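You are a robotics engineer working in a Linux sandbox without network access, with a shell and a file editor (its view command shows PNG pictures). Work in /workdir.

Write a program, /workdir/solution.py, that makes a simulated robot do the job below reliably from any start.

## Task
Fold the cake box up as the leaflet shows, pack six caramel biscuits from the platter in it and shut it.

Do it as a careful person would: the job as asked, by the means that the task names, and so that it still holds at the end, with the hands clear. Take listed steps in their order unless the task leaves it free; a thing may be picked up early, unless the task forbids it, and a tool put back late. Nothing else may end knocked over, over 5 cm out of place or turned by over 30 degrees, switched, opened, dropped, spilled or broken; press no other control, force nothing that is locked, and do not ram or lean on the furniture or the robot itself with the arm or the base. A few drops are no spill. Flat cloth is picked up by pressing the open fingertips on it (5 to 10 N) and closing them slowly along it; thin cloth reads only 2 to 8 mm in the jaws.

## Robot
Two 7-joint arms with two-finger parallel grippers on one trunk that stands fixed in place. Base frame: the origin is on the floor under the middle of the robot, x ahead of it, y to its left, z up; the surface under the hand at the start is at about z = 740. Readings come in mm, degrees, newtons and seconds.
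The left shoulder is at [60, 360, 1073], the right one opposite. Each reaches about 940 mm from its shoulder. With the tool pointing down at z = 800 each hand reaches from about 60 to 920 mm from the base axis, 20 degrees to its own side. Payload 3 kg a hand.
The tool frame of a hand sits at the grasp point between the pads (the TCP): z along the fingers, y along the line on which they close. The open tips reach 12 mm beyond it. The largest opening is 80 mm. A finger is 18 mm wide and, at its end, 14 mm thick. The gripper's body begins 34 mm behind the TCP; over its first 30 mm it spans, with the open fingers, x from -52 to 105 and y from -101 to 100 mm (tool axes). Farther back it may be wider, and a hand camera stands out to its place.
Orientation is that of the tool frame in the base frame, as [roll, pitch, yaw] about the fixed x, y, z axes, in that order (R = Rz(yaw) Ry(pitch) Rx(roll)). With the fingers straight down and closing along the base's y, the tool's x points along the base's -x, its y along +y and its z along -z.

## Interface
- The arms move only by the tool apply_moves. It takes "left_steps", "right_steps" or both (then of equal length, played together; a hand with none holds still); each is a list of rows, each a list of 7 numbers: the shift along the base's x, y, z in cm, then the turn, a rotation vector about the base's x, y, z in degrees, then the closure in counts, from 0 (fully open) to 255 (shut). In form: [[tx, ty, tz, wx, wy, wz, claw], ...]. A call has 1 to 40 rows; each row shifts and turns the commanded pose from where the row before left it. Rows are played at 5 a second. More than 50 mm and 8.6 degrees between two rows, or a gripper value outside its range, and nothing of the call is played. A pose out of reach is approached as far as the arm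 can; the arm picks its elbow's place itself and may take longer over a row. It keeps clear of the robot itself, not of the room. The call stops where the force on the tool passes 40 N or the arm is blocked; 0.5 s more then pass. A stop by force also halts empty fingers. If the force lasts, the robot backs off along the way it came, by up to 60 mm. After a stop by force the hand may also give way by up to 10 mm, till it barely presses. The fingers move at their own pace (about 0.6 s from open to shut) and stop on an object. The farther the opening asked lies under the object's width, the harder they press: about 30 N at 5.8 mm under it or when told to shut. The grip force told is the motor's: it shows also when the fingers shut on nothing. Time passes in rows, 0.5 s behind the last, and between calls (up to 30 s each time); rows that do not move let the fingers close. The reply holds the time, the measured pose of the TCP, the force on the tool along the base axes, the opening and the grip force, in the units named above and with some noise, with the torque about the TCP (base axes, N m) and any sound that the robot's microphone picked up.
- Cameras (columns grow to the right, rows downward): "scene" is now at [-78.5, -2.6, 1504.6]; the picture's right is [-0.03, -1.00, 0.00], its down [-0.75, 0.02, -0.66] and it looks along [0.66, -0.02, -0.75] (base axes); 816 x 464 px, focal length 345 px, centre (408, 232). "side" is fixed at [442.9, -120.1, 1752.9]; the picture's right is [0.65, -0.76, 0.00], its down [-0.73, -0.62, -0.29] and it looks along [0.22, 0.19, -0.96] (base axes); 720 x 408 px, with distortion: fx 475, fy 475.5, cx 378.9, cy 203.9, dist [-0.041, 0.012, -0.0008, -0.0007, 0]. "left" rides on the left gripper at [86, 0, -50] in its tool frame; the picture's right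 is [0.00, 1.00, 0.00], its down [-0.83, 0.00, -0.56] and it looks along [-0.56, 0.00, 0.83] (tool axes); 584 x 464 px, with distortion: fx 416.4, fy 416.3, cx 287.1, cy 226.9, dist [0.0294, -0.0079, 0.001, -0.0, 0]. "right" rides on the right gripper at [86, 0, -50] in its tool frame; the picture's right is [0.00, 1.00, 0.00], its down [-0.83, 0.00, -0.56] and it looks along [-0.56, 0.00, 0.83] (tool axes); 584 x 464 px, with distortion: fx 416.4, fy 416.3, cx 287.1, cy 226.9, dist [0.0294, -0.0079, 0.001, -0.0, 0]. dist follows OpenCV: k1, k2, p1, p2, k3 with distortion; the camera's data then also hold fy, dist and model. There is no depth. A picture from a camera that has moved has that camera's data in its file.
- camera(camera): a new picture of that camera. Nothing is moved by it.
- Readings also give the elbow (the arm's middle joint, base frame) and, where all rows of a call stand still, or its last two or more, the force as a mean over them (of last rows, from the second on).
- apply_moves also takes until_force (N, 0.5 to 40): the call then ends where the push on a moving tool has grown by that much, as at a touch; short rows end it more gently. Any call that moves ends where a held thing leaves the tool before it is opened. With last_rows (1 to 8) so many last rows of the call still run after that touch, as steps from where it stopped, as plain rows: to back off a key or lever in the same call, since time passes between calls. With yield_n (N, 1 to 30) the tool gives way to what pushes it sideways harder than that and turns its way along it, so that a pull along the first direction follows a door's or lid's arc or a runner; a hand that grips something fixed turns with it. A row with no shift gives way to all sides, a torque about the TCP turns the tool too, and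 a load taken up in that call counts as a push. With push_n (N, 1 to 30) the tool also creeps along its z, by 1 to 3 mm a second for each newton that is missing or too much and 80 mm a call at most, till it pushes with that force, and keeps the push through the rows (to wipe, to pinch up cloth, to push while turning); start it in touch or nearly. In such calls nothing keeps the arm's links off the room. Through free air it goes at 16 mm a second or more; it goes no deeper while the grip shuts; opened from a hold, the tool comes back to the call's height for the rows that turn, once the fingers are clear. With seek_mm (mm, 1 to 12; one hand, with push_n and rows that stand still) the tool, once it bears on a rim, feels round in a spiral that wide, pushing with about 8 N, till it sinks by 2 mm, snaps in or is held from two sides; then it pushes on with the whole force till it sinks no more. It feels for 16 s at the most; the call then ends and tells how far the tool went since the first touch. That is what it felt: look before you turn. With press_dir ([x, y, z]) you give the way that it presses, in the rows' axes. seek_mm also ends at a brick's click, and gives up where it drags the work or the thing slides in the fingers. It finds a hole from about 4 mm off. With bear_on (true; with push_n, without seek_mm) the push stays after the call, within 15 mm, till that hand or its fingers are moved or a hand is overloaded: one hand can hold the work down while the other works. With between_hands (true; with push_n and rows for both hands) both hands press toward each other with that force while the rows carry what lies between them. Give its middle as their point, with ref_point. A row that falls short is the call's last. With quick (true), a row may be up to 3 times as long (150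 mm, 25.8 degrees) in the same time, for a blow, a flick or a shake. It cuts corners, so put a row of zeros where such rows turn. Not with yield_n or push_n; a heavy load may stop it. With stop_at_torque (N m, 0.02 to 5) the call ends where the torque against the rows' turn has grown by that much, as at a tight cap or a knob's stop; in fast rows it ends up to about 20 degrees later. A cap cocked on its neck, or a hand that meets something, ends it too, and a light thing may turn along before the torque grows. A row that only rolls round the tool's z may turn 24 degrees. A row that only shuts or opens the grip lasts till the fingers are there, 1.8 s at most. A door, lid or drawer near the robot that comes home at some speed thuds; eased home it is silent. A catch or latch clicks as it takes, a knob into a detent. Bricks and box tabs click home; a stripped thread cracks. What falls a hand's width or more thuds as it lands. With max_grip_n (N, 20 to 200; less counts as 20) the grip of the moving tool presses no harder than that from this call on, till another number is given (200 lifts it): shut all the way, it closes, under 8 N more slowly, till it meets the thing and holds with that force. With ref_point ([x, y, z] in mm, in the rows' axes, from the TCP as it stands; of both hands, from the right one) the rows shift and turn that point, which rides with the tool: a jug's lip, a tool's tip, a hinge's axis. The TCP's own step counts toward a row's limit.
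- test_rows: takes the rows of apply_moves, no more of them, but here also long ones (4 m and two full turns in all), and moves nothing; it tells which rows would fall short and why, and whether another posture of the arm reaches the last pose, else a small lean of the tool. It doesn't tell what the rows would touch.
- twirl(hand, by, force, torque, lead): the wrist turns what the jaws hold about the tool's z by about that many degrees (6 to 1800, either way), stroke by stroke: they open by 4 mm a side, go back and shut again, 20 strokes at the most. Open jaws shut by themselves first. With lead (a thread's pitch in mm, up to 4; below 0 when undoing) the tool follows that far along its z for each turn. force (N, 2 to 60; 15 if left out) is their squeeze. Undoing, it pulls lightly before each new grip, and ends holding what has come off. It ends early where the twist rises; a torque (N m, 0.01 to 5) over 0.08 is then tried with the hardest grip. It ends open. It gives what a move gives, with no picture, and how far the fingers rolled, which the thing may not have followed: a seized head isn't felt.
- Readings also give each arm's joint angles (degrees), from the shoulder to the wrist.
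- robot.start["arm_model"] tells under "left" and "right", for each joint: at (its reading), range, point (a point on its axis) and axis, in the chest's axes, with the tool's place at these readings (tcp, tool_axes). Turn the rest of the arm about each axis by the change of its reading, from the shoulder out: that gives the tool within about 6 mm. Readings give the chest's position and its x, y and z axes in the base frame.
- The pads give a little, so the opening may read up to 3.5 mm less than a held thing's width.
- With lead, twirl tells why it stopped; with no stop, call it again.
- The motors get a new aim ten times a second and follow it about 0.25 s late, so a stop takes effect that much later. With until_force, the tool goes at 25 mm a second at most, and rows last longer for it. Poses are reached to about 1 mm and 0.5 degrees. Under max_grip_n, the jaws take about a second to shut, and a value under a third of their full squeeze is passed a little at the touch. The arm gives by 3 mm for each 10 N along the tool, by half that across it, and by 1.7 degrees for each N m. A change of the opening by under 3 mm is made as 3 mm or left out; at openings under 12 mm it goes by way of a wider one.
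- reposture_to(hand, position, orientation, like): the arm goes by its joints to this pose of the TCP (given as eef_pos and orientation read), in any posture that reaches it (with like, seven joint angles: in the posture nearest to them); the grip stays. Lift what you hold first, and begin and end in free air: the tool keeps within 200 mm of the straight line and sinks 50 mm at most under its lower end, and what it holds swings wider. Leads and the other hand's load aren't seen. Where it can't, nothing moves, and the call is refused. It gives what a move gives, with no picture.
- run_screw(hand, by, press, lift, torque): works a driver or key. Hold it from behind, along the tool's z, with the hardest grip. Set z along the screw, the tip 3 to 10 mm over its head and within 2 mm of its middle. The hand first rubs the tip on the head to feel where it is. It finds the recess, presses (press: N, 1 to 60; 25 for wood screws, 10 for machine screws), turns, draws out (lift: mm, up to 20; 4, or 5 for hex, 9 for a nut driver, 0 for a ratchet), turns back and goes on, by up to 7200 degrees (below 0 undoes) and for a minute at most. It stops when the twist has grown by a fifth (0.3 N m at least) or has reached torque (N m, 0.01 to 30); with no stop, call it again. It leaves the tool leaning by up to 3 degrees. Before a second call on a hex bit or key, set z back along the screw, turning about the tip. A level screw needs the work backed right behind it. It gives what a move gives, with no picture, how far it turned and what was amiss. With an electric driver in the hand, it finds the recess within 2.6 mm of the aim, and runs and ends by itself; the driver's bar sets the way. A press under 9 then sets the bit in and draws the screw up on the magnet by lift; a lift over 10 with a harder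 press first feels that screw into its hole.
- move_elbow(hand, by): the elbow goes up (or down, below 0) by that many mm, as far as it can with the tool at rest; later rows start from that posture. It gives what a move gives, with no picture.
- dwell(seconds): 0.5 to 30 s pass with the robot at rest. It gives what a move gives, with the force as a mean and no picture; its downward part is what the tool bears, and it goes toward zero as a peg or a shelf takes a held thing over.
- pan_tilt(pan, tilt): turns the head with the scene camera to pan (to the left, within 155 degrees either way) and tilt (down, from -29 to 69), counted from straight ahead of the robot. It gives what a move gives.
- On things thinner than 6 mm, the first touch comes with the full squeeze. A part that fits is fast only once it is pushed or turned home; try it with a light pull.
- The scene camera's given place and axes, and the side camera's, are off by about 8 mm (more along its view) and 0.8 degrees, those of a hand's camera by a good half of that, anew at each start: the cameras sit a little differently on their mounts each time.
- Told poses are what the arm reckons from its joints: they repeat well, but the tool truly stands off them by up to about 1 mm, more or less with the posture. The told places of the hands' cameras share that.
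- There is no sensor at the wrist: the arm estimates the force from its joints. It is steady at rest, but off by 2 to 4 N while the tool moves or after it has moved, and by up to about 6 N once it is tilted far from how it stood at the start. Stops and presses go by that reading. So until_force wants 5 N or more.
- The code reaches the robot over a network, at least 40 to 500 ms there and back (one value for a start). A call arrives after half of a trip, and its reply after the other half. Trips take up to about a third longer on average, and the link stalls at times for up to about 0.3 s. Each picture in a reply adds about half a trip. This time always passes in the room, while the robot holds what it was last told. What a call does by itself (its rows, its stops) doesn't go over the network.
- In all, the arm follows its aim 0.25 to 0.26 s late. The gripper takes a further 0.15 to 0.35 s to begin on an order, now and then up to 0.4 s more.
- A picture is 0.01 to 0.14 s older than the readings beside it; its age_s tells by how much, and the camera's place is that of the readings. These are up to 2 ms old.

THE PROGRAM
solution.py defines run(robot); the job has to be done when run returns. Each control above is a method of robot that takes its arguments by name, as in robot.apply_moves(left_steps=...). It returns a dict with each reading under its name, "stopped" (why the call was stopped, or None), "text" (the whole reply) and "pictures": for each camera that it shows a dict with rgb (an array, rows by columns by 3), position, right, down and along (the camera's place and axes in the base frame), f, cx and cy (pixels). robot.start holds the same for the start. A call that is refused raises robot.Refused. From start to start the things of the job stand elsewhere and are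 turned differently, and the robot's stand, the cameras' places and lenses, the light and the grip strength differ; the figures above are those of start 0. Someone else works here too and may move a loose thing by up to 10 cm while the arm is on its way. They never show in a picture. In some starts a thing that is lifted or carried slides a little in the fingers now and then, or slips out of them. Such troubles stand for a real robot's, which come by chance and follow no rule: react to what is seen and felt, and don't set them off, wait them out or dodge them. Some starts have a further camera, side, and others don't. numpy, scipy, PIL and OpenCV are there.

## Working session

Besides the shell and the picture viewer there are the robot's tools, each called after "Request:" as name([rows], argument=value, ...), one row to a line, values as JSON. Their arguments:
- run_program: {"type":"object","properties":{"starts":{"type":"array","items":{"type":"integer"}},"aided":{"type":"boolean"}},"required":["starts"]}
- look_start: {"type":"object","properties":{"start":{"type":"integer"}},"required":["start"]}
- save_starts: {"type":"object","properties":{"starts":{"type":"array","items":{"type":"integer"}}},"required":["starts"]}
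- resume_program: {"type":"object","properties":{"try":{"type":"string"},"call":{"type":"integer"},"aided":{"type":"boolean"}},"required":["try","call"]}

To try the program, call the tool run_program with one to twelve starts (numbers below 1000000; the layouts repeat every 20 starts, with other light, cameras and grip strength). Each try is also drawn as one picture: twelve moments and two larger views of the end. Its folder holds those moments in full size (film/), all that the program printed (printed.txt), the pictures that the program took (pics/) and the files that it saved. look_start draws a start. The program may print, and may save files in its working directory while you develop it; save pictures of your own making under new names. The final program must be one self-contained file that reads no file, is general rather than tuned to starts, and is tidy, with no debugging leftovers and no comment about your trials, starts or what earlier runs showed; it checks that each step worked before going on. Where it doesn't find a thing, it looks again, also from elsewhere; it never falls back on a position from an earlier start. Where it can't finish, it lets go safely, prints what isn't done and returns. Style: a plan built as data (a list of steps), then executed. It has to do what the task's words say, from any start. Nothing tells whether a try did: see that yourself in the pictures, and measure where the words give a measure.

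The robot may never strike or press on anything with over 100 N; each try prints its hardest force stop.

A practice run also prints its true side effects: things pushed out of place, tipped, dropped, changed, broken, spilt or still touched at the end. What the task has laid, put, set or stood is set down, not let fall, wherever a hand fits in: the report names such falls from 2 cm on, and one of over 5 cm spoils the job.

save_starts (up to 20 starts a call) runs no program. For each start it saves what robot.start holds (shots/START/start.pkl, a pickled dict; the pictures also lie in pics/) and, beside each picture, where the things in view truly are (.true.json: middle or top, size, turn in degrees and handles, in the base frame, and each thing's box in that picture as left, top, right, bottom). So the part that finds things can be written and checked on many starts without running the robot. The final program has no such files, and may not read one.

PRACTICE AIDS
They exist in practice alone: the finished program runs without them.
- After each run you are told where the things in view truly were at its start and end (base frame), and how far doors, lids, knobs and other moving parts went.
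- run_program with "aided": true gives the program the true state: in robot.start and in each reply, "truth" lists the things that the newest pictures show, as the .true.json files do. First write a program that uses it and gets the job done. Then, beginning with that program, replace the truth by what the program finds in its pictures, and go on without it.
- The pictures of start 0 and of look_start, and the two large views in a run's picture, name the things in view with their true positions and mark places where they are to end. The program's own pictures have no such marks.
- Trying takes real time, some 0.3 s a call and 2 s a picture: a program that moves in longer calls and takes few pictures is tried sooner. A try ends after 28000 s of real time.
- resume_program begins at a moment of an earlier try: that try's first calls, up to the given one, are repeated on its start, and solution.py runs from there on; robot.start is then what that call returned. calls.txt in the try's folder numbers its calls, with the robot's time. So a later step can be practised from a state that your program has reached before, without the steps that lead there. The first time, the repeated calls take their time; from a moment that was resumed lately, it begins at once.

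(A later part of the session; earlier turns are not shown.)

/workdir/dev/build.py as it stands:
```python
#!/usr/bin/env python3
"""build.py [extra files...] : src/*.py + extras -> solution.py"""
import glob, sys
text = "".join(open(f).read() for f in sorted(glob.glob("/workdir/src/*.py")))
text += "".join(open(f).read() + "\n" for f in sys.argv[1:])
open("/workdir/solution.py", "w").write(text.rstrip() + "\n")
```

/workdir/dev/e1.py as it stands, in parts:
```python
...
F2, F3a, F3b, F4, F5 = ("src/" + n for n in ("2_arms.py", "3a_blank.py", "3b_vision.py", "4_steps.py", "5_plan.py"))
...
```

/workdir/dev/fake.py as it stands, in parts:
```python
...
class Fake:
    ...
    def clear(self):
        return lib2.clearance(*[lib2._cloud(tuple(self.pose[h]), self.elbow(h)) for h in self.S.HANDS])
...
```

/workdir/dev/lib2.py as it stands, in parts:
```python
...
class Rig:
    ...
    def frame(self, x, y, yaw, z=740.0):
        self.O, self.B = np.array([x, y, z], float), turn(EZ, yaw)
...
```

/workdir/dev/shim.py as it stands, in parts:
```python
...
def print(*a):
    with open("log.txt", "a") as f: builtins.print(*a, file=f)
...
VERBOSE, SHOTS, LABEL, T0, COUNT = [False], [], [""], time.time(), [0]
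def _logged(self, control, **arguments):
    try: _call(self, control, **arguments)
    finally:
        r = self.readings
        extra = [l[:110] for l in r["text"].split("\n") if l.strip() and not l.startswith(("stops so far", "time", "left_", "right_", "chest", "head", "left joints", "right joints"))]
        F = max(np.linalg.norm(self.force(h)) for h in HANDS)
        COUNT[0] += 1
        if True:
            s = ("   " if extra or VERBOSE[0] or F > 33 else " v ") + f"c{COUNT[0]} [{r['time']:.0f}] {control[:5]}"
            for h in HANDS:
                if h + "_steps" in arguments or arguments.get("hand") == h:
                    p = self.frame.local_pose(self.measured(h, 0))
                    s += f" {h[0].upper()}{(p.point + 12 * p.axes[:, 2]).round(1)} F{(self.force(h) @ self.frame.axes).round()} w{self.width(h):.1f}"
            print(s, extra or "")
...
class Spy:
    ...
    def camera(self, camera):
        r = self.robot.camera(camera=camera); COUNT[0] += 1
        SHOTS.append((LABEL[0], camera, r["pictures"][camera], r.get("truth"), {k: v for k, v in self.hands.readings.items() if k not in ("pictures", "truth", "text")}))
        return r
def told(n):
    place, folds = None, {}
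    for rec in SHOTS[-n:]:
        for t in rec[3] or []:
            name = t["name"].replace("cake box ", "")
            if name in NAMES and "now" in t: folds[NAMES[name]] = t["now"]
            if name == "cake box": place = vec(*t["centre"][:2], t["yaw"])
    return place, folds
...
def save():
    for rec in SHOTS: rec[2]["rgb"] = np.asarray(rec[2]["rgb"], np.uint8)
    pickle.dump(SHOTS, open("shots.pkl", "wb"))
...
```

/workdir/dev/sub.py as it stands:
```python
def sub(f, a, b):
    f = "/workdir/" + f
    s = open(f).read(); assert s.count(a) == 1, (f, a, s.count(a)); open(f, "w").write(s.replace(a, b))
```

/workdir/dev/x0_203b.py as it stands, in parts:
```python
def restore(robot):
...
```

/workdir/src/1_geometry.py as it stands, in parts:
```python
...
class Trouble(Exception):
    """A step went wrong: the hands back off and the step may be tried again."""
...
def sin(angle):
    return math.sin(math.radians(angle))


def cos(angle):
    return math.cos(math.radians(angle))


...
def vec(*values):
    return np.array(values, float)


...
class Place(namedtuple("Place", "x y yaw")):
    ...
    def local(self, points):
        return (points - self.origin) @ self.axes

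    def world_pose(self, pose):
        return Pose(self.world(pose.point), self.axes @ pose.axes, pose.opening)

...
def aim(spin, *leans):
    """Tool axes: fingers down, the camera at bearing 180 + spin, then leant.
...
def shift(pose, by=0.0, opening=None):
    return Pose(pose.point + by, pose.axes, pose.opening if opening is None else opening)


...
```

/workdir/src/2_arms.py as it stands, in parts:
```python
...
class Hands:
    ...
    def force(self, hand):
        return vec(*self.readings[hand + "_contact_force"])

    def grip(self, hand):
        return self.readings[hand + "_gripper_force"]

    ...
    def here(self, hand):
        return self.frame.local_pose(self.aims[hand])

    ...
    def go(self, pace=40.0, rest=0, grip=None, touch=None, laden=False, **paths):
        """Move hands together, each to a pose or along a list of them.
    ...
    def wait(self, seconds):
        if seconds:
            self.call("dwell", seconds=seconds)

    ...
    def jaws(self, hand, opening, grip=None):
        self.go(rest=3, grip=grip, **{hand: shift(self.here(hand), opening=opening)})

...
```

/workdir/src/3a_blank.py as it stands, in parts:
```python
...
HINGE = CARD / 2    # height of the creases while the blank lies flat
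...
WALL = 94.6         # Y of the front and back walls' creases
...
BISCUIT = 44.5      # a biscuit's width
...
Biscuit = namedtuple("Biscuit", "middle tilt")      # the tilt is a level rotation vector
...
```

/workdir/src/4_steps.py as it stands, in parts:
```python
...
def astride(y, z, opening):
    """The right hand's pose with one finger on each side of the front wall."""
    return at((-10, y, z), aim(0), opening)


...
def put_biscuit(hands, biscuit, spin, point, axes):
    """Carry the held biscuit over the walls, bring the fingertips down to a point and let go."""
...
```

```bash
cd /workdir; dev/B 098 200 | grep -v "not where it was seen" | head -70; for s in 306 308 309 310 311 318; do echo "#### $s"; awk '/^== lock/{f=1} /^== crease the back/{f=0} f' runs/098_start$s/log.txt | grep -E "R\[ ?-(9|10|8|11)\.[0-9]* +-(8|9)[0-9]|survey" | cut -c1-170; done
```

```text
### /workdir/runs/098_start306
== slide the box clear of the edge (real 832 s)
The box is folded, packed with six biscuits and shut.
### /workdir/runs/098_start308
== slide the box clear of the edge (real 790 s)
The box is folded, packed with six biscuits and shut.
### /workdir/runs/098_start309
== pack biscuit 5 (real 713 s)
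   c597 [1177] apply R[  15.1 -306.4   11.1] F[-0.  1. -1.] w42.9 ['heard: crash']
pack biscuit 5: no biscuit is between the pads
Stopped: 7 tries to pack biscuit 5 failed. Not done: pack biscuit 5, pack biscuit 6, tuck the lid in, press the lid home, slide the box clear of the edge.
### /workdir/runs/098_start310
== lock the front wall (real 376 s)
   c331 [683] apply R[ -8.7 -93.7   8.1] F[-0.  3.  4.] w18.7 ['stopped in row 7 (right hand): the force on the tool passed its limit at 40 N (the readings are from after the']
lock the front wall: a move was stopped: stopped in row 7 (right hand): the force on the tool passed its limit at 40 N (the readings are from after the stop); the commanded pose is now the measured on
== crease the tuck flap (real 490 s)
crease the tuck flap: the box has been moved
crease the tuck flap: the box has been moved
== pack biscuit 2 (real 677 s)
   c540 [1120] apply R[-32.9  54.5  19.4] F[-0.  1.  3.] w43.2 ['stopped in row 10 (right hand): the force on the tool changed by as much as was asked; the commanded pose now ']
pack biscuit 2: the pictures do not show it done
== pack biscuit 5 (real 775 s)
pack biscuit 5: the pictures do not show it done
   c639 [1311] apply R[ 34.4 -44.9  26.5] F[-1.  0.  2.] w43.9 ['stopped in row 7 (right hand): the force on the tool changed by as much as was asked; the commanded pose now l']
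pack biscuit 5: a move was stopped: stopped in row 7 (right hand): the force on the tool changed by as much as was asked; the commanded pose now lies on the row's line, as far along as the tool got
   c640 [1313] apply R[ 34.6 -44.9  26.4] F[-0.  1.  2.] w43.9 ['stopped in row 3 (right hand): the force on the tool changed by as much as was asked; the commanded pose now l']
while backing off: a move was stopped: stopped in row 3 (right hand): the force on the tool changed by as much as was asked; the commanded pose now lies on the row's line, as far along as the tool got
pack biscuit 5: the pictures do not show it done
   c679 [1408] apply R[-33.1 -44.6  13.7] F[0. 2. 3.] w55.8 ['stopped in row 25 (right hand): the force on the tool changed by as much as was asked; the commanded pose now ']
pack biscuit 5: a move was stopped: stopped in row 25 (right hand): the force on the tool changed by as much as was asked; the commanded pose now lies on the row's line, as far along as the tool got
   c700 [1468] apply R[ 33.4 -45.1  27. ] F[-0.  1.  5.] w43.5 ['stopped in row 6 (right hand): the force on the tool changed by as much as was asked; the commanded pose now l']
pack biscuit 5: a move was stopped: stopped in row 6 (right hand): the force on the tool changed by as much as was asked; the commanded pose now lies on the row's line, as far along as the tool got
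   c701 [1470] apply R[ 33.5 -45.1  26.9] F[-1.  1.  3.] w43.5 ['stopped in row 3 (right hand): the force on the tool changed by as much as was asked; the commanded pose now l']
while backing off: a move was stopped: stopped in row 3 (right hand): the force on the tool changed by as much as was asked; the commanded pose now lies on the row's line, as far along as the tool got
pack biscuit 5: the pictures do not show it done
   c740 [1566] apply R[-32.5 -45.6  13.9] F[-1.  2.  2.] w55.8 ['stopped in row 25 (right hand): the force on the tool changed by as much as was asked; the commanded pose now ']
pack biscuit 5: a move was stopped: stopped in row 25 (right hand): the force on the tool changed by as much as was asked; the commanded pose now lies on the row's line, as far along as the tool got
Stopped: 7 tries to pack biscuit 5 failed. Not done: pack biscuit 5, pack biscuit 6, tuck the lid in, press the lid home, slide the box clear of the edge.
### /workdir/runs/098_start311
== slide the box clear of the edge (real 771 s)
The box is folded, packed with six biscuits and shut.
### /workdir/runs/098_start318
== slide the box clear of the edge (real 924 s)
The box is folded, packed with six biscuits and shut.
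#### 306
 v c345 [653] apply R[-10.1 -83.5  54.7] F[-1. -4.  4.] w35.7 
 v c346 [656] apply R[-10.4 -83.   10.9] F[0. 1. 3.] w36.8 
 v c347 [658] apply R[-10.1 -90.8  11.6] F[-2. -6.  5.] w9.1 
   c348 [660] apply R[ -9.7 -92.5   6.3] F[-3.  2. 16.] w13.3 ['heard: click, click']
 v c349 [661] apply R[-11.  -90.4   8.4] F[ 1. -1. -2.] w12.9 
 v c350 [662] apply R[-10.4 -90.4  11.8] F[ 0. -0. -1.] w30.1 
 v c351 [664] apply R[-10.2 -90.    6.2] F[ 0. -1. 15.] w30.1 
 v c352 [665] apply R[-10.1 -90.1   6. ] F[-0. -1. 20.] w30.1 
 v c353 [666] apply R[-10.  -89.6   5.9] F[-1. -1. 24.] w30.1 
 survey c364 [682] #67 [464.9 238.2   0.2] err[0. 1. 0.] 0.97 FW90 wt86/90 iw93/90 ns91 nfe87/90 nbe88 fs91 ffe88 fbe88  
#### 308
 v c328 [640] apply R[ -9.4 -83.1  54.4] F[ 1. -2.  6.] w35.7 
 v c329 [643] apply R[-10.1 -83.2  10.4] F[2. 3. 5.] w36.4 
 v c330 [644] apply R[ -9.7 -88.9  10.7] F[2. 2. 4.] w17.3 
   c332 [649] apply R[ -9.9 -92.5   6.3] F[ 0.  5. 16.] w13.3 ['heard: click, click']
 v c333 [650] apply R[-10.2 -90.1   8.5] F[ 1.  1. -0.] w13.3 
 v c334 [651] apply R[ -9.9 -90.2  12.2] F[ 1.  1. -0.] w30.3 
 v c335 [653] apply R[ -9.7 -90.3   6.1] F[ 1.  1. 17.] w30.3 
 v c336 [654] apply R[ -9.7 -90.3   5.8] F[ 2.  1. 21.] w30.3 
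 v c337 [655] apply R[ -9.7 -90.1   5.8] F[ 1.  0. 25.] w30.3 
 survey c348 [672] #63 [460.3 239.6  -0.8] err[-1.  1.  0.] 0.99 FW89 wt86/89 iw93/90 ns91 nfe88 nbe88 fs91 ffe88 fbe88  
#### 309
 v c345 [686] apply R[ -9.8 -83.8  55.1] F[-2. -3.  5.] w35.3 
 v c346 [689] apply R[-10.1 -82.9  11.7] F[-0.  2.  3.] w35.9 
 v c347 [690] apply R[ -9.9 -92.3  11.3] F[-2. -7.  7.] w8.9 
   c348 [693] apply R[-10.1 -93.2   6.4] F[-1.  3. 18.] w12.9 ['heard: click, click']
 v c349 [694] apply R[-11.1 -91.2   6.9] F[ 0. -3.  1.] w13.3 
 v c350 [695] apply R[-10.5 -89.8  12. ] F[0. 0. 0.] w30.2 
 v c351 [697] apply R[-11.3 -89.7   5.9] F[-2. -1. 15.] w30.2 
 v c352 [698] apply R[-11.3 -89.8   5.6] F[-2. -0. 22.] w30.2 
 v c353 [700] apply R[-11.2 -89.4   5.6] F[-3. -1. 26.] w30.2 
 survey c364 [717] #67 [463.5 233.8   2.8] err[0. 0. 1.] 0.99 FW89 wt86/89 iw93/90 ns90 nfe88 nbe88 fs91 ffe88 fbe88  
#### 310
 v c328 [676] apply R[ -9.1 -84.1  54.2] F[-0. -3.  8.] w35.4 
 v c329 [680] apply R[ -9.3 -83.4   9.9] F[-1.  3.  5.] w36.4 
 v c330 [681] apply R[ -8.5 -91.8  10.8] F[-2. -2.  7.] w8.8 
   c331 [683] apply R[ -8.7 -93.7   8.1] F[-0.  3.  4.] w18.7 ['stopped in row 7 (right hand): the force on the tool passed its limit at 40 N (the readings are from after
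 v c332 [686] apply R[ -8.8 -94.2 152.7] F[-2.  1. -0.] w12.9 
 survey c342 [712] #63 [463.9 238.8   0.9] err[0. 2. 0.] 0.90 FW89 wt86/70 iw93/107 ns90 nfe88 nbe88 fs90 ffe88 fbe88  
 survey c344 [712] #65 [463.9 238.9   0.9] err[0. 2. 0.] 0.89 FW89 wt86/70 iw93/107 ns90 nfe88 nbe88 fs90 ffe88 fbe88  
#### 311
 v c329 [618] apply R[ -9.7 -83.9  54.9] F[-1. -3.  7.] w35.6 
 v c330 [621] apply R[ -9.8 -83.4  11.3] F[3. 1. 5.] w36.0 
 v c331 [622] apply R[ -9.4 -91.9  11.4] F[-2. -5.  7.] w9.0 
   c332 [625] apply R[ -9.7 -93.6   5.7] F[ 1.  3. 17.] w13.0 ['heard: click, click']
 v c333 [626] apply R[-10.  -91.3   9.1] F[ 1. -1. -0.] w13.0 
 v c334 [627] apply R[ -9.9 -91.4  12.3] F[ 1.  1. -0.] w29.9 
 v c335 [629] apply R[-10.8 -90.6   5.6] F[-1. -3. 16.] w29.9 
 v c336 [630] apply R[-10.8 -90.4   5.3] F[-1. -3. 20.] w29.9 
 v c337 [630] apply R[-10.7 -90.4   5.2] F[-2. -3. 25.] w29.9 
 survey c348 [647] #63 [462.9 237.    1.7] err[-1.  0.  1.] 0.99 FW90 wt86/89 iw93/90 l0/-2 ns90 nfe86/90 nbe88 fs91 ffe86/90 fbe88  
#### 318
 v c329 [737] apply R[ -9.1 -84.1  54.3] F[-1. -0.  4.] w36.6 
 v c330 [740] apply R[ -9.8 -84.5   9.9] F[-1.  2.  5.] w36.9 
 v c331 [742] apply R[-10.  -88.8  11.3] F[1. 3. 5.] w18.3 
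   c334 [750] apply R[ -9.4 -93.2   6.3] F[-2.  6. 16.] w13.3 ['heard: click, click']
 v c335 [752] apply R[ -9.6 -91.4   7.8] F[ 0. -0.  0.] w13.0 
 v c336 [753] apply R[ -9.4 -91.2  11.5] F[-0.  2.  1.] w30.1 
 v c337 [755] apply R[-10.3 -90.6   5.8] F[-2. -1. 17.] w30.1 
 v c338 [757] apply R[-10.3 -90.9   5.6] F[-1. -1. 22.] w30.1 
 v c339 [758] apply R[-10.2 -90.6   5.5] F[-2. -1. 26.] w30.1 
 survey c350 [777] #63 [466.6 237.9   1.6] err[0. 1. 1.] 0.93 FW89 wt86/89 iw93/90 ns91 nfe86/90 nbe88 fs91 ffe86/90 fbe89  
```

```bash
cd /workdir; awk '/^== pack biscuit 4/{f=1} f' runs/098_start309/log.txt | sed -E 's/ FW[89][0-9].*fbe[0-9/]+//' | cut -c1-170 | head -75
```

```text
== pack biscuit 4 (real 689 s)
 survey next [ -58.3 -283.3   18. ] 0.2s
 v c568 [1123] repos R[ -58.5 -283.8  152.6] F[0. 0. 0.] w79.6 
 v c569 [1125] apply R[ -58.4 -283.8  152.7] F[0. 0. 0.] w55.7 
 v c570 [1126] apply R[ -58.4 -282.6   72.1] F[-0.  1. -0.] w55.7 
 survey below #106 spin 0 [ -58.6 -283.    16.2] [ 0. -2.] 4 err[ 1.  -0.6 -1.8] true tilt 0 0.5s
 survey grip 0.0
 v c572 [1128] apply R[ -59.  -282.3   64.2] F[-1. -1. -0.] w55.7 
 v c573 [1133] apply R[ -58.4 -282.4   11.2] F[-1.  1. -0.] w55.7 
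 v c574 [1135] apply R[ -58.4 -282.4   11.3] F[-1.  1. -0.] w51.7 
 v c575 [1136] apply R[ -58.4 -282.4   11.3] F[-1.  1. -1.] w48.6 
 v c576 [1138] apply R[ -58.4 -282.4   11.3] F[-1.  1. -1.] w44.8 
 v c577 [1139] apply R[ -58.4 -282.4   11.3] F[-1.  1. -0.] w44.1 
 v c578 [1146] apply R[-33.1   5.2  34.8] F[-0.  0. -1.] w44.1 
 v c579 [1149] apply R[-33.6   5.    9.2] F[ 0.  0. -0.] w44.1 
 v c580 [1151] apply R[-33.5   5.    9.1] F[-0.  1. -0.] w53.0 
 v c581 [1152] apply R[-32.9   3.9  78.6] F[-0.  0.  1.] w53.0 
 v c582 [1153] apply R[-33.    5.  152.5] F[-0.  0. -1.] w53.0 
 v c583 [1155] repos R[ -56.6 -136.2  208.3] F[-0.  1.  0.] w53.0 
 v c584 [1157] apply R[ -56.6 -137.5  208. ] F[ 0.  1. -1.] w80.0 
 survey c586 [1157] #107 [492.  171.7  16.1] err[-1.  0.  0.] 0.97 [[-35, 5], [-36, 57], [33, 4], [32, 54]] 
== pack biscuit 5 (real 713 s)
 survey next [  16.2 -306.2   18. ] 0.2s
 v c588 [1160] repos R[  16.1 -306.4  152.9] F[-1.  1.  0.] w80.0 
 v c589 [1162] apply R[  16.1 -306.2  152.9] F[-1.  1.  0.] w56.0 
 v c590 [1163] apply R[  16.7 -305.4   72.3] F[-1.  0.  1.] w56.0 
 survey below #110 spin 0 [  15.6 -306.9   16.2] [ 0. -3.] 5 err[ 0.9 -1.1 -1.8] true tilt 0 0.4s
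 survey grip 0.0
 v c592 [1165] apply R[  15.4 -306.6   63.4] F[-1.  0. -0.] w56.0 
 v c593 [1170] apply R[  15.1 -306.5   11.2] F[-0. -0.  0.] w56.0 
 v c594 [1172] apply R[  15.1 -306.6   11.3] F[-0. -0. -0.] w50.9 
 v c595 [1173] apply R[  15.1 -306.6   11.3] F[-0. -0. -0.] w48.1 
 v c596 [1175] apply R[  15.1 -306.6   11.3] F[-0. -0. -0.] w45.0 
   c597 [1177] apply R[  15.1 -306.4   11.1] F[-0.  1. -1.] w42.9 ['heard: crash']
pack biscuit 5: no biscuit is between the pads
 v c598 [1180] apply R[  15.3 -306.7  152.5] F[ 0.  1. -1.] w42.9 
 v c599 [1184] repos R[-216.1 -595.1  247.7] F[ 1. -0. -0.] w42.9 
 v c600 [1186] apply R[-215.9 -595.1  247.7] F[ 1. -0. -1.] w80.0 
 v c601 [1188] repos L[ 62.1 365.5 248. ] F[-1. -1. -2.] w80.0 
 v c602 [1191] repos L[ 56.9 256.7 208.4] F[-2.  1.  0.] w80.0 
 v c603 [1195] repos R[ -57.  -137.3  208. ] F[-1. -0. -0.] w80.0 
 survey c605 [1195] #111 [492.1 171.8  16.1] err[-1.  0.  0.] 0.97 [[-35, 5], [-36, 55], [32, 54], [33, 4]] 
 survey next [   0.9 -298.8   18. ] 0.2s
 v c607 [1199] repos R[   1.3 -299.2  153.3] F[-1.  1.  0.] w80.0 
 v c608 [1201] apply R[   0.8 -298.9  153. ] F[-1.  1.  1.] w56.0 
 v c609 [1202] apply R[   0.8 -298.4   71.4] F[1. 1. 1.] w56.0 
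pack biscuit 5: the biscuit is not where it was seen
 v c611 [1204] apply R[   1.  -298.5  152.6] F[1. 0. 1.] w56.0 
 v c612 [1208] repos R[-216.  -595.1  247.8] F[-0.  0. -0.] w56.0 
 v c613 [1210] apply R[-215.9 -595.   247.8] F[ 0.  1. -1.] w80.0 
 v c614 [1213] repos L[ 61.5 365.1 248.1] F[-0.  1. -1.] w80.0 
 v c615 [1216] repos L[ 57.  257.2 207.9] F[-2.  2. -0.] w80.0 
 v c616 [1220] repos R[ -56.6 -136.8  208. ] F[ 0. -0. -0.] w80.0 
 survey c618 [1220] #115 [492.1 171.7  16.1] err[-1.  0.  0.] 0.99 [[-35, 5], [-36, 57], [32, 54], [33, 4]] 
 survey next [   1.1 -298.8   18. ] 0.2s
 v c620 [1223] repos R[   1.2 -298.6  152.8] F[-1.  0. -0.] w80.0 
 v c621 [1225] apply R[   1.3 -298.6  152.7] F[-0.  0.  1.] w56.0 
 v c622 [1227] apply R[   1.6 -299.3   72.2] F[-0. -0. -0.] w56.0 
pack biscuit 5: the biscuit is not where it was seen
 v c624 [1229] apply R[   0.8 -298.5  153.6] F[-1.  0. -1.] w56.0 
 v c625 [1233] repos R[-215.5 -595.4  247.6] F[ 0.  1. -1.] w56.0 
 v c626 [1235] apply R[-215.6 -595.4  247.6] F[-0.  1. -0.] w80.0 
 v c627 [1237] repos L[ 61.9 365.6 247.7] F[-0.  1. -1.] w80.0 
 v c628 [1240] repos L[ 56.8 257.2 207.8] F[-1.  0.  1.] w80.0 
 v c629 [1244] repos R[ -56.9 -137.   207.9] F[-1. -0.  0.] w80.0 
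 survey c631 [1244] #119 [492.3 171.5  16.1] err[-1. -1.  0.] 0.98 [[-35, 5], [-36, 55], [32, 54], [32, 4]] 
 survey next [   1.1 -298.4   18. ] 0.2s
 v c633 [1248] repos R[   1.3 -298.9  153.2] F[-1.  0. -0.] w80.0 
 v c634 [1250] apply R[   1.3 -298.8  153.2] F[-0.  0. -0.] w56.0 
 v c635 [1251] apply R[   1.2 -297.2   71.4] F[-1. -0. -0.] w56.0 
pack biscuit 5: the biscuit is not where it was seen
 v c637 [1253] apply R[   0.4 -298.6  152.2] F[-1. -0. -1.] w56.0 
 v c638 [1257] repos R[-215.6 -595.3  247.6] F[-0.  1. -0.] w56.0 
 v c639 [1259] apply R[-215.5 -595.3  247.6] F[-0.  1. -0.] w80.0 
 v c640 [1262] repos L[ 61.3 366.1 248. ] F[-1.  2.  0.] w80.0 
```

```bash
cd /workdir; sed -i 's/ w{self.width(h):.1f}"/ w{self.width(h):.1f} g{self.grip(h):.1f}"/' dev/shim.py; grep -n "g{self.grip" dev/shim.py | cut -c1-80
sed -i 's/re.findall(r" (\[A-Za-z\]+)(-?\\d+)", line)/re.findall(r" ([A-Za-z]+)(-?\\d+)", line[line.index("#"):])/' dev/state.py; grep -n findall dev/state.py
python3 dev/state.py 098_start309 "survey c586" > dev/x0_309.py; cat dev/x0_309.py | cut -c1-200 | head -8
cat > dev/x7.py <<'E'
def run(robot):
  try:
    job = restore(robot); hands, eyes = job.hands, job.eyes
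    VERBOSE[0] = True
    print([ (t["name"], t.get("size"), t["centre"]) for t in SHOTS[-1][3] if "biscuit" in t["name"]])
    for w in (47.6, 44.5, 47.6, 44.0, 47.6, 43.5, 47.6, 43.0, 47.6, 42.5, 47.6, 42.0, 47.6, 41.5, 47.6, 41, 47.6, 40.5, 47.6, 40):
        hands.jaws("right", w, grip=20); print("      asked", w)
  except Exception: print(traceback.format_exc())
  finally: save()
E
python3 dev/build.py dev/shim.py dev/x0_309.py dev/x7.py
grep -h -B1 "R\[.* w4[2-5]\.[0-9] $" runs/098_start3*/log.txt | grep -E "w4[2-5]" | awk '{print $NF}' | sort | uniq -c
```

```text
24:                    s += f" {h[0].upper()}{(p.point + 12 * p.axes[:, 2]).roun
14:    folds.update({{back[a]: float(b) for a, b in {re.findall(r" ([A-Za-z]+)(-?\d+)", line[line.index("#"):])}}})
def restore(robot):
    job = Job(robot); eyes = job.eyes
    eyes.table = Place(*[403.5, 0.0, 0.4])
    eyes.mounts.update({k: vec(*v) for k, v in {'left': [-0.94, -4.86, 0.25, -0.23, 0.43, -0.61], 'right': [-2.73, -4.23, 1.57, -0.68, 0.5, -0.25], 'scene': [6.29, 3.38, -6.42, -0.1, 0.7, -0.92]}.item
    folds = dict.fromkeys(Box.NAMES, 0.0); back = {v: k for k, v in ABBR.items()}
    folds.update({back[a]: float(b) for a, b in [('FW', '89'), ('wt', '86'), ('iw', '93'), ('tf', '50'), ('ns', '91'), ('nw', '96'), ('nfe', '88'), ('nbe', '89'), ('fs', '91'), ('fw', '97'), ('ffe', '
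    eyes.settle_on(Box([492.0, 171.7, 16.1], folds))
    eyes.packed = np.pad(np.reshape([[-35, 5], [-36, 57], [33, 4], [32, 54]], (-1, 2)).astype(float), ((0, 0), (0, 1)), constant_values=13)
      2 w42.9
      2 w43.2
     18 w43.5
      7 w43.6
      4 w43.7
      6 w43.8
     33 w43.9
     10 w44.0
     28 w44.1
     12 w44.2
     27 w44.3
      9 w44.4
     13 w44.5
     15 w44.6
      4 w44.8
     12 w44.9
     11 w45.0
      3 w45.1
```

Request:
resume_program(try="098_start309", call=594, aided=true)

```text
start 309: the program ran to its end; ended at 1193 s after 13 calls; force stops 1, the hardest at 40 N; side effects: caramel cake broken; picture: runs/099_start309/film.png
truly, at the start (base frame, mm): cake box middle [569.0, 201.0, 741.0], turned 7.0 degrees; caramel biscuit middle [669.0, -121.0, 758.0], turned 108.0 degrees; cake box inside top [569.0, 203.0, 743.0], turned 7.0 degrees; caramel biscuit middle [516.0, -40.0, 758.0], turned -92.0 degrees; caramel biscuit middle [672.0, -45.0, 758.0], turned 68.0 degrees; caramel biscuit middle [591.0, -118.0, 758.0], turned 28.0 degrees; caramel biscuit middle [594.0, -43.0, 758.0], turned -12.0 degrees; caramel biscuit middle [513.0, -116.0, 758.0], turned -52.0 degrees; cake box right side middle [683.0, 215.0, 741.0], turned to 0.0 degrees (shut 90.0, open 0.0); cake box front wall middle [584.0, 83.0, 741.0], turned to -0.0 degrees (shut 90.0, open 0.0); cake box back wall middle [555.0, 319.0, 741.0], turned to -0.0 degrees (shut 90.0, open 0.0); cake box right front ear middle [697.0, 96.0, 741.0], turned to -0.0 degrees (shut 90.0, open 0.0); cake box wall top middle [588.0, 55.0, 741.0], turned to -0.0 degrees (shut 90.0, open 0.0); cake box left side middle [456.0, 187.0, 741.0], turned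 to 0.0 degrees (shut 90.0, open 0.0); cake box right back ear middle [668.0, 333.0, 741.0], turned to 0.0 degrees (shut 90.0, open 0.0); cake box inner wall middle [591.0, 28.0, 741.0], turned to 0.0 degrees (shut 90.0, open 0.0)
truly, at the end (base frame, mm): cake box middle [493.0, 172.0, 741.0], turned 16.0 degrees; caramel biscuit middle [511.0, 233.0, 753.0], turned -1.0 degrees; cake box inside top [493.0, 173.0, 743.0], turned 16.0 degrees; caramel biscuit middle [444.0, 215.0, 753.0], turned 79.0 degrees; caramel biscuit middle [524.0, 185.0, 753.0], turned 158.0 degrees; caramel biscuit middle [459.0, 167.0, 753.0], turned 38.0 degrees; caramel biscuit middle [669.0, -121.0, 758.0], turned 108.0 degrees; caramel biscuit middle [9348.0, -8552.0, -59990.0], turned 28.0 degrees; platter middle [592.0, -81.0, 744.0], turned -92.0 degrees; cake box right lid wing middle [509.0, 422.0, 762.0], turned to 97.8 degrees (shut 90.0, open 0.0); cake box front wall middle [519.0, 80.0, 766.0], turned to 89.4 degrees (shut 90.0, open 0.0); cake box wall top middle [518.0, 84.0, 791.0], turned to 88.7 degrees (shut 90.0, open 0.0); cake box inner wall middle [517.0, 87.0, 767.0], turned to 90.4 degrees (shut 90.0, open 0.0); cake box right front ear middle [576.0, 100.0, 766.0], turned to 89.6 degrees (shut 90.0, open 0.0); cake box lid flap middle [403.0, 494.0, 758.0], turned to 50.8 degrees (shut 90.0, open 0.0); cake box lid middle [430.0, 396.0, 743.0], turned to -1.3 degrees (shut 90.0, open 0.0)
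truly, parts that move: cake box right side turns from 90 (shut) to 0 (open) degrees: 0 at the start, 0 to 139.5 on the way, 90 at the end; cake box front wall turns from 90 (shut) to 0 (open) degrees: -0 at the start, -0.2 to 91 on the way, 89.4 at the end; cake box back wall turns from 90 (shut) to 0 (open) degrees: -0 at the start, -0 to 16.1 on the way, 1.3 at the end; cake box right front ear turns from 90 (shut) to 0 (open) degrees: -0 at the start, -0.5 to 149.9 on the way, 89.6 at the end; cake box wall top turns from 90 (shut) to 0 (open) degrees: -0 at the start, -0.1 to 97 on the way, 88.7 at the end; cake box left side turns from 90 (shut) to 0 (open) degrees: 0 at the start, 0 to 139.5 on the way, 89.6 at the end; cake box right back ear turns from 90 (shut) to 0 (open) degrees: 0 at the start, -10.3 to 146.8 on the way, 86.6 at the end; cake box inner wall turns from 90 (shut) to 0 (open) degrees: 0 at the start, 0 to 109.4 on the way, 90.4 at the end
```

```bash
cd /workdir; dev/LL 250
```

```text
/workdir/runs/099_start309
[('caramel biscuit', [45.0, 44.0, 20.0], [511.0, 233.0, 753.0]), ('caramel biscuit', [45.0, 44.0, 20.0], [444.0, 215.0, 753.0]), ('caramel biscuit', [45.0, 44.0, 20.0], [524.0, 185.0, 753.0]), ('caramel biscuit', [45.0, 44.0, 20.0], [459.0, 167.0, 75
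 c2 [1174] apply R[ 15.1 -306.5 11.2] F[-0. -0. -0.] w48.1 g0.0 
 asked 47.6
 c3 [1175] apply R[ 15.1 -306.5 11.2] F[-0. -1. -0.] w44.8 g3.2 
 asked 44.5
 c4 [1177] apply R[ 15.1 -306.5 11.2] F[-0. -1. -0.] w47.9 g0.0 
 asked 47.6
 c5 [1178] apply R[ 15.1 -306.5 11.1] F[-0. -1. 0.] w44.8 g3.8 
 asked 44.0
 c6 [1180] apply R[ 15.1 -306.5 11.1] F[-0. -1. -0.] w47.9 g0.0 
 asked 47.6
 c7 [1182] apply R[ 15.1 -306.5 11.1] F[-0. -0. 0.] w44.6 g8.0 
 asked 43.5
 c8 [1184] apply R[ 15.1 -306.5 11.1] F[ 0. -1. -0.] w47.3 g0.1 
 asked 47.6
 c9 [1186] apply R[ 15.1 -306.5 11.1] F[-0. -0. -0.] w44.5 g11.4 
 asked 43.0
 c10 [1187] apply R[ 15.1 -306.5 11.1] F[-0. -0. -0.] w47.3 g0.1 
 asked 47.6
 c11 [1189] apply R[ 15.1 -306.5 11.1] F[-0. -0. -0.] w44.3 g15.6 
 asked 42.5
 c12 [1191] apply R[ 15.1 -306.6 11.1] F[-0. -0. -0.] w49.2 g0.0 
 asked 47.6
 c13 [1192] apply R[ 15.1 -306.5 10.9] F[-1. 1. 0.] w39.5 g0.1 ['heard: crash', 'stopped in row 2 (right hand): the force on the tool passed its limit at 40 N (the readings are from after the']
Traceback (most recent call last):
 File "solution.py", line 1618, in run
 hands.jaws("right", w, grip=20); print(" asked", w)
 ~~~~~~~~~~^^^^^^^^^^^^^^^^^^^^^
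 File "solution.py", line 344, in jaws
 self.go(rest=3, grip=grip, **{hand: shift(self.here(hand), opening=opening)})
 ~~~~~~~^^^^^^^^^^^^^^^^^^^^^^^^^^^^^^^^^^^^^^^^^^^^^^^^^^^^^^^^^^^^^^^^^^^^^^
 File "solution.py", line 293, in go
 self.call("apply_moves", **options,
 ~~~~~~~~~^^^^^^^^^^^^^^^^^^^^^^^^^^
 File "solution.py", line 1530, in _logged
 try: _call(self, control, **arguments)
 ~~~~~^^^^^^^^^^^^^^^^^^^^^^^^^^^^
 File "solution.py", line 257, in call
 self.give_up_aims(HANDS, f"a move was stopped: {self.readings['stopped']}")
 ~~~~~~~~~~~~~~~~~^^^^^^^^^^^^^^^^^^^^^^^^^^^^^^^^^^^^^^^^^^^^^^^^^^^^^^^^^^
 File "solution.py", line 262, in give_up_aims
 raise Trouble(why)
<run_path>.Trouble: a move was stopped: stopped in row 2 (right hand): the force on the tool passed its limit at 40 N (the readings are from after the stop); the commanded pose is now the measured one
```

```bash
cd /workdir/dev; cp -r ../src src_bak_1300; cat ed.py; cp ed.py e1.py; cat >> e1.py <<'E'
sub(F4, '''    for opening in BISCUIT + vec(6.7, 3.6, 0.5, -2.6):
        hands.jaws("right", opening, grip=20)
        if hands.grip("right") > 3.5:
            job.failed_grips.clear()
            return biscuit, spin
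    raise Trouble("no biscuit is between the pads")
''', '''    hands.nip("right", np.arange(BISCUIT + 2.5, BISCUIT - 4, -0.75), 4)
    job.failed_grips.clear()
    return biscuit, spin
''')
sub(F2, '''    def feel(self, hand, pose):''', '''    def nip(self, hand, openings, force):
        """Try ever narrower openings till the grip has some force. The jaws make no fine steps, so each starts wider."""
        for opening in openings:
            self.go(rest=2, grip=20, **{hand: [shift(self.here(hand), opening=opening + by) for by in (4, 0)]})
            if self.grip(hand) > force:
                return
        raise Trouble("nothing is between the pads")

    def feel(self, hand, pose):''')
E
python3 e1.py; cd ..; cat > dev/x7.py <<'E'
def run(robot):
  try:
    job = restore(robot); hands, eyes = job.hands, job.eyes
    VERBOSE[0] = True
    for _ in range(3):
        hands.nip("right", np.arange(BISCUIT + 2.5, BISCUIT - 4, -0.75), 4)
        hands.wait(3); print("   after", hands.grip("right"))
        hands.jaws("right", 56)
    hands.nip("right", np.arange(BISCUIT + 2.5, BISCUIT - 4, -0.75), 4)
    put_biscuit(hands, Biscuit(vec(15.6, -306.9, 16.2), np.zeros(3)), 0, vec(34, -45, 8), aim(90))
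  except Exception: print(traceback.format_exc())
  finally: save()
E
python3 dev/build.py dev/shim.py dev/x0_309.py dev/x7.py
```

```text
from sub import sub
F2, F3a, F3b, F4, F5 = ("src/" + n for n in ("2_arms.py", "3a_blank.py", "3b_vision.py", "4_steps.py", "5_plan.py"))
def between(f, a, b, new):
    s = open("/workdir/" + f).read(); i = s.index(a); j = s.index(b, i) if b else len(s)
    open("/workdir/" + f, "w").write(s[:i] + new + s[j:])
```

Request:
resume_program(try="098_start309", call=594, aided=true)

```text
start 309: the program ran to its end; ended at 1242 s after 33 calls; force stops 0; side effects: none; picture: runs/100_start309/film.png
truly, at the start (base frame, mm): cake box middle [569.0, 201.0, 741.0], turned 7.0 degrees; caramel biscuit middle [669.0, -121.0, 758.0], turned 108.0 degrees; cake box inside top [569.0, 203.0, 743.0], turned 7.0 degrees; caramel biscuit middle [516.0, -40.0, 758.0], turned -92.0 degrees; caramel biscuit middle [672.0, -45.0, 758.0], turned 68.0 degrees; caramel biscuit middle [591.0, -118.0, 758.0], turned 28.0 degrees; caramel biscuit middle [594.0, -43.0, 758.0], turned -12.0 degrees; caramel biscuit middle [513.0, -116.0, 758.0], turned -52.0 degrees; cake box right side middle [683.0, 215.0, 741.0], turned to 0.0 degrees (shut 90.0, open 0.0); cake box front wall middle [584.0, 83.0, 741.0], turned to -0.0 degrees (shut 90.0, open 0.0); cake box back wall middle [555.0, 319.0, 741.0], turned to -0.0 degrees (shut 90.0, open 0.0); cake box right front ear middle [697.0, 96.0, 741.0], turned to -0.0 degrees (shut 90.0, open 0.0); cake box wall top middle [588.0, 55.0, 741.0], turned to -0.0 degrees (shut 90.0, open 0.0); cake box left side middle [456.0, 187.0, 741.0], turned to 0.0 degrees (shut 90.0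, open 0.0); cake box right back ear middle [668.0, 333.0, 741.0], turned to 0.0 degrees (shut 90.0, open 0.0); cake box inner wall middle [591.0, 28.0, 741.0], turned to 0.0 degrees (shut 90.0, open 0.0)
truly, at the end (base frame, mm): cake box middle [493.0, 172.0, 741.0], turned 16.0 degrees; caramel biscuit middle [511.0, 233.0, 753.0], turned -1.0 degrees; cake box inside top [493.0, 173.0, 743.0], turned 16.0 degrees; caramel biscuit middle [444.0, 215.0, 753.0], turned 79.0 degrees; caramel biscuit middle [524.0, 185.0, 753.0], turned 158.0 degrees; caramel biscuit middle [459.0, 167.0, 753.0], turned 38.0 degrees; caramel biscuit middle [538.0, 138.0, 753.0], turned 118.0 degrees; caramel biscuit middle [669.0, -121.0, 758.0], turned 108.0 degrees; cake box wall top middle [518.0, 84.0, 791.0], turned to 88.7 degrees (shut 90.0, open 0.0); cake box inner wall middle [517.0, 87.0, 767.0], turned to 90.4 degrees (shut 90.0, open 0.0); cake box right front ear middle [576.0, 100.0, 766.0], turned to 89.6 degrees (shut 90.0, open 0.0); cake box front wall middle [519.0, 80.0, 766.0], turned to 89.4 degrees (shut 90.0, open 0.0); cake box right side middle [580.0, 196.0, 766.0], turned to 90.0 degrees (shut 90.0, open 0.0); cake box left front ear middle [460.0, 67.0, 766.0], turned to 89.6 degrees (shut 90.0, open 0.0); cake box left side middle [407.0, 147.0, 766.0], turned to 89.6 degrees (shut 90.0, open 0.0); cake box right back ear middle [528.0, 278.0, 766.0], turned to 86.6 degrees (shut 90.0, open 0.0)
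truly, parts that move: cake box right side turns from 90 (shut) to 0 (open) degrees: 0 at the start, 0 to 90 on the way, 90 at the end; cake box front wall turns from 90 (shut) to 0 (open) degrees: -0 at the start, -0 to 89.4 on the way, 89.4 at the end; cake box back wall turns from 90 (shut) to 0 (open) degrees: -0 at the start, -0 to -0 on the way, -0 at the end; cake box right front ear turns from 90 (shut) to 0 (open) degrees: -0 at the start, -0 to 89.6 on the way, 89.6 at the end; cake box wall top turns from 90 (shut) to 0 (open) degrees: -0 at the start, -0 to 88.7 on the way, 88.7 at the end; cake box left side turns from 90 (shut) to 0 (open) degrees: 0 at the start, 0 to 89.6 on the way, 89.6 at the end; cake box right back ear turns from 90 (shut) to 0 (open) degrees: 0 at the start, 0 to 86.6 on the way, 86.6 at the end; cake box inner wall turns from 90 (shut) to 0 (open) degrees: 0 at the start, 0 to 90.4 on the way, 90.4 at the end
```

```bash
cd /workdir; dev/LL 150
```

```text
/workdir/runs/100_start309
 c2 [1174] apply R[ 15.1 -306.5 11.2] F[-0. -0. -0.] w46.9 g0.0 
 c3 [1176] apply R[ 15.1 -306.5 11.2] F[-0. -0. -0.] w46.0 g0.0 
 c4 [1178] apply R[ 15.1 -306.5 11.2] F[-0. -0. -0.] w46.0 g0.0 
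 c5 [1180] apply R[ 15.1 -306.5 11.2] F[ 0. -0. 0.] w44.8 g1.8 
 c6 [1182] apply R[ 15.1 -306.6 11.1] F[-0. -0. -0.] w44.8 g3.9 
 c7 [1184] apply R[ 15.1 -306.6 11.1] F[-0. -0. -0.] w44.5 g10.5 
 c8 [1188] dwell 
 after 10.5
 c9 [1189] apply R[ 15.1 -306.6 11. ] F[-0. -0. -0.] w56.4 g0.0 
 c10 [1191] apply R[ 15.1 -306.6 11. ] F[-0. -0. -0.] w47.5 g0.1 
 c11 [1193] apply R[ 15.1 -306.6 11. ] F[-0. -0. -0.] w46.5 g0.0 
 c12 [1195] apply R[ 15.1 -306.6 11. ] F[-0. 0. -0.] w45.4 g0.0 
 c13 [1196] apply R[ 15.1 -306.6 11. ] F[-0. -0. -0.] w44.8 g2.0 
 c14 [1198] apply R[ 15.1 -306.6 11. ] F[-0. -0. -0.] w44.8 g4.3 
 c15 [1202] dwell 
 after 4.1
 c16 [1204] apply R[ 15.1 -306.6 11. ] F[-0. -0. -0.] w55.9 g0.0 
 c17 [1206] apply R[ 15.1 -306.6 11. ] F[-0. -0. -0.] w46.7 g0.1 
 c18 [1207] apply R[ 15.1 -306.6 11. ] F[-0. -0. -0.] w45.8 g0.1 
 c19 [1209] apply R[ 15.1 -306.6 11. ] F[-0. -0. 0.] w45.8 g0.2 
 c20 [1211] apply R[ 15.1 -306.6 10.9] F[-0. -0. -0.] w45.0 g0.6 
 c21 [1212] apply R[ 15.1 -306.6 10.9] F[-0. 0. -0.] w44.8 g4.3 
 c22 [1216] dwell 
 after 4.8
 c23 [1218] apply R[ 15.1 -306.6 11. ] F[-0. -0. -0.] w55.9 g0.1 
 c24 [1220] apply R[ 15.1 -306.6 11. ] F[-0. 0. -0.] w46.7 g0.2 
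 c25 [1222] apply R[ 15.1 -306.6 11. ] F[-1. -0. -0.] w45.8 g0.0 
 c26 [1224] apply R[ 15.1 -306.6 11. ] F[-0. -0. -0.] w45.4 g0.1 
 c27 [1226] apply R[ 15.1 -306.6 11. ] F[-0. -0. -0.] w44.8 g1.6 
 c28 [1227] apply R[ 15.1 -306.6 11. ] F[-0. -0. -0.] w44.8 g3.8 
 c29 [1229] apply R[ 15.1 -306.6 11. ] F[-0. -0. -0.] w44.6 g7.5 
 c30 [1235] apply R[ 34.3 -44.9 34. ] F[-0. 1. 0.] w44.6 g7.4 
 c31 [1238] apply R[ 34.3 -45.1 7.2] F[ 1. 0. -1.] w44.6 g7.4 
 c32 [1240] apply R[ 34.3 -45.1 7.4] F[ 1. -0. -0.] w52.6 g0.0 
 c33 [1242] apply R[ 34. -45.5 78.1] F[-1. 0. 0.] w52.6 g0.0 
```

```bash
cd /workdir; sed -i 's/-0.75), 4)/-0.75), 3)/' src/4_steps.py; cat dev/x6.py; grep -n "survey" runs/098_start310/log.txt | sed -n 1,30p | cut -c1-140 | tail -16; awk '/^== lock/{f=1} /^== crease the back/{f=0} f' runs/098_start310/log.txt | cut -c1-130
```

```text
def state(job, tag, cams=("scene", "left", "right")):
    for c in cams: job.eyes.robot.camera(camera=c)
    place, folds = told(len(cams))
    T = {t["name"].replace("cake box ", ""): t for rec in SHOTS[-len(cams):] for t in rec[3] or []}
    print(f"     {tag} #{len(SHOTS) - len(cams)}", " ".join(f"{ABBR[k]}{v:.0f}" for k, v in sorted(folds.items()) if k in ("back wall", "lid", "tuck flap", "near back ear", "far back ear", "near wing", "far wing")),
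          " ".join(f"{k}{job.hands.frame.local(vec(*T[k]['centre'])).round()}" for k in ("cake box", "lid", "wall top") if k in T))
262: survey c295 [612] #57 [464.  239.1   0.2] err[0. 1. 0.] 0.92 ns85 nfe88 nbe88 fs83 ffe88 fbe88  
282: survey c317 [652] #60 [463.7 238.6   0.4] err[0. 2. 0.] 0.91 FW32 ns85 nfe88 nbe88 fs83 ffe88 fbe88  
307: survey c342 [712] #63 [463.9 238.8   0.9] err[0. 2. 0.] 0.90 FW89 wt86/70 iw93/107 ns90 nfe88 nbe88 fs90 ffe88 fbe88  
308: survey c344 [712] #65 [463.9 238.9   0.9] err[0. 2. 0.] 0.89 FW89 wt86/70 iw93/107 ns90 nfe88 nbe88 fs90 ffe88 fbe88  
323: survey c360 [739] #68 [493.1 175.4  15.4] err[-1.  1.  0.] 0.92 FW90 wt86/70 iw93/106 ns90 nfe88 nbe88 fs90 ffe88 fbe88  
348: survey c387 [803] #71 [497.3 157.7  16.9] err[  3. -13.   0.] 0.66 FW71/52 wt4/52 iw93/61 ns84 nfe88 nbe2 fs82 ffe88 fbe5  
358: survey c397 [828] #74 [498.1 158.6  17.1] err[  4. -12.   0.] 0.67 FW69/52 wt5/52 iw94/61 ns83 nfe88 nbe2 fs83 ffe88 fbe6  
367: survey c407 [855] #77 [493.1 172.5  16.9] err[-1.  2.  0.] 0.85 FW52 wt14/52 iw98/61 ns84 nfe88 nbe5 fs83 ffe88 fbe9  
381: survey c423 [881] #80 [648.2 233.6  90.5] err[-2.  3.  0.] 0.84 FW52 wt14 iw98 ns83 nfe88 nbe4/88 fs81 ffe88 fbe9/86  
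400: survey c445 [923] #84 [647.9 235.3  90.8] err[-1.  2.  1.] 0.86 FW52 wt14 iw98 tf50 ns83 nfe88 nbe4/88 fs80/83 ffe88 fbe9/86  
420: survey c467 [973] #88 [647.3 235.3  90.5] err[-1.  2.  1.] 0.88 FW52 wt14 iw98 tf50 ns83 nw96 nfe88 nbe4/88 fs81/83 ffe88 fbe9/86  
441: survey c490 [1025] #92 [646.2 235.5  91.1] err[-1.  1.  0.] 0.90 FW52 wt14 iw98 tf49 ns84 nw96 nfe88 nbe3/88 fs81 fw97 ffe88 fbe9/86  
455: survey c505 [1050] #95 [492.7 175.4  15.8] err[0. 1. 0.] 0.84 FW51 wt16/52 iw98/61 tf53 ns84 nw97 nfe88 nbe3 fs82 fw96 ffe88 fbe11  
456: survey next [ -71.3 -340.9   18. ] 0.2s
460: survey below #98 spin -0 [ -70.5 -341.1   15. ] [ 0. -3.] 2 err[ 2.3  1.4 -3. ] true tilt 0 0.5s
461: survey grip 0.0
== lock the front wall (real 376 s)
 v c318 [656] repos L[ 89.3  55.1 153. ] F[-1.  2. -0.] w79.9 
 v c319 [658] apply L[ 89.2  55.2 153. ] F[-1.  2. -0.] w43.9 
 v c321 [660] apply L[89.3 54.6 20.4] F[-0.  0.  0.] w43.9 
 v c322 [662] apply L[89.  54.7 19.6] F[-1.  1.  1.] w2.7 
 v c323 [664] apply L[89.1 54.5 19.5] F[-1.  1.  6.] w2.7 
 v c324 [666] repos R[ -10.6 -227.3  154.6] F[-1.  3.  3.] w79.9 
 v c325 [668] apply R[ -10.4 -227.2  154.6] F[-1.  3.  3.] w36.0 
 v c326 [670] apply R[  -8.5 -227.4   22.3] F[-0.  0.  2.] w36.0 
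 v c327 [673] apply R[  -9.8 -125.5   78.5] F[ 0. -1.  1.] w36.0 
 v c328 [676] apply R[ -9.1 -84.1  54.2] F[-0. -3.  8.] w35.4 
 v c329 [680] apply R[ -9.3 -83.4   9.9] F[-1.  3.  5.] w36.4 
 v c330 [681] apply R[ -8.5 -91.8  10.8] F[-2. -2.  7.] w8.8 
   c331 [683] apply R[ -8.7 -93.7   8.1] F[-0.  3.  4.] w18.7 ['stopped in row 7 (right hand): the force on the tool passed its li
lock the front wall: a move was stopped: stopped in row 7 (right hand): the force on the tool passed its limit at 40 N (the readin
 v c332 [686] apply R[ -8.8 -94.2 152.7] F[-2.  1. -0.] w12.9 
 v c333 [688] apply L[89.5 55.2 19.7] F[ 1.  2. -0.] w12.6 
 v c334 [691] apply L[ 89.1  72.  152.5] F[ 0.  2. -1.] w12.6 
 v c335 [696] repos R[ -18.9 -698.9  248. ] F[-1.  1.  2.] w12.9 
 v c336 [699] apply R[ -18.7 -698.7  248. ] F[-1.  1.  2.] w79.6 
 v c337 [702] repos L[-11.3 301.7 248. ] F[-1.  2. -1.] w12.6 
 v c338 [704] apply L[-11.2 301.6 248. ] F[-1.  2. -1.] w79.9 
 v c339 [707] repos L[  1.3 264.9 207.6] F[-2.  1.  1.] w79.9 
 v c340 [712] repos R[  -1.9 -144.4  207.8] F[-0.  1.  2.] w79.6 
 survey c342 [712] #63 [463.9 238.8   0.9] err[0. 2. 0.] 0.90 FW89 wt86/70 iw93/107 ns90 nfe88 nbe88 fs90 ffe88 fbe88  
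 survey c344 [712] #65 [463.9 238.9   0.9] err[0. 2. 0.] 0.89 FW89 wt86/70 iw93/107 ns90 nfe88 nbe88 fs90 ffe88 fbe88  
```

```bash
cd /workdir; python3 dev/state.py 098_start310 "survey c317" > dev/x0_310.py
cat > dev/x6.py <<'E'
def state(job, tag, cams=("scene",)):
    for c in cams: job.eyes.robot.camera(camera=c)
    place, folds = told(len(cams))
    T = {t["name"].replace("cake box ", ""): t for rec in SHOTS[-len(cams):] for t in rec[3] or []}
    f = [folds.get(k, np.nan) for k in ("front wall", "wall top", "inner wall")]
    a, b, c = np.cumsum(f)
    y = -WALL - 48.8 * cos(a) - 7 * cos(b) - 49.4 * cos(c); z = HINGE + 48.8 * sin(a) + 7 * sin(b) + 49.4 * sin(c)
    print(f"     {tag}: FW{f[0]:.1f} wt{f[1]:.1f} iw{f[2]:.1f} tab y{y:.1f} z{z:.1f}", job.hands.frame.local(vec(*T['cake box']['centre'])).round(1) if "cake box" in T else "")
E
cat > dev/x7.py <<'E'
def run(robot):
  try:
    job = restore(robot); hands, eyes = job.hands, job.eyes
    hands.aims["right"] = hands.frame.world_pose(astride(-85, 9, 36))
    VERBOSE[0] = True
    C = ("scene", "left")
    def step(tag, **k):
        try: hands.go(**k)
        except Trouble as t: print("      !!", str(t)[:60])
        state(job, tag, C)
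    state(job, "start", C)
    step("pinch", pace=5, rest=2, right=astride(-90.5, 9, 0))
    hands.wait(2); state(job, "waited", C)
    step("down 5", pace=2, rest=2, right=astride(-90.5, 5, 0))
    step("down 2", pace=2, rest=2, right=astride(-90.5, 2, 0))
    step("open", pace=2, rest=5, right=[astride(-91, 1.5, 13)])
    step("out", pace=2, rest=2, right=[astride(-94, 1.5, 13)])
    step("down", pace=2, rest=2, right=[astride(-97, -2.5, 13)])
  except Exception: print(traceback.format_exc())
  finally: save()
E
python3 dev/build.py dev/shim.py dev/x0_310.py dev/x6.py dev/x7.py
```

```text
(no output)
```

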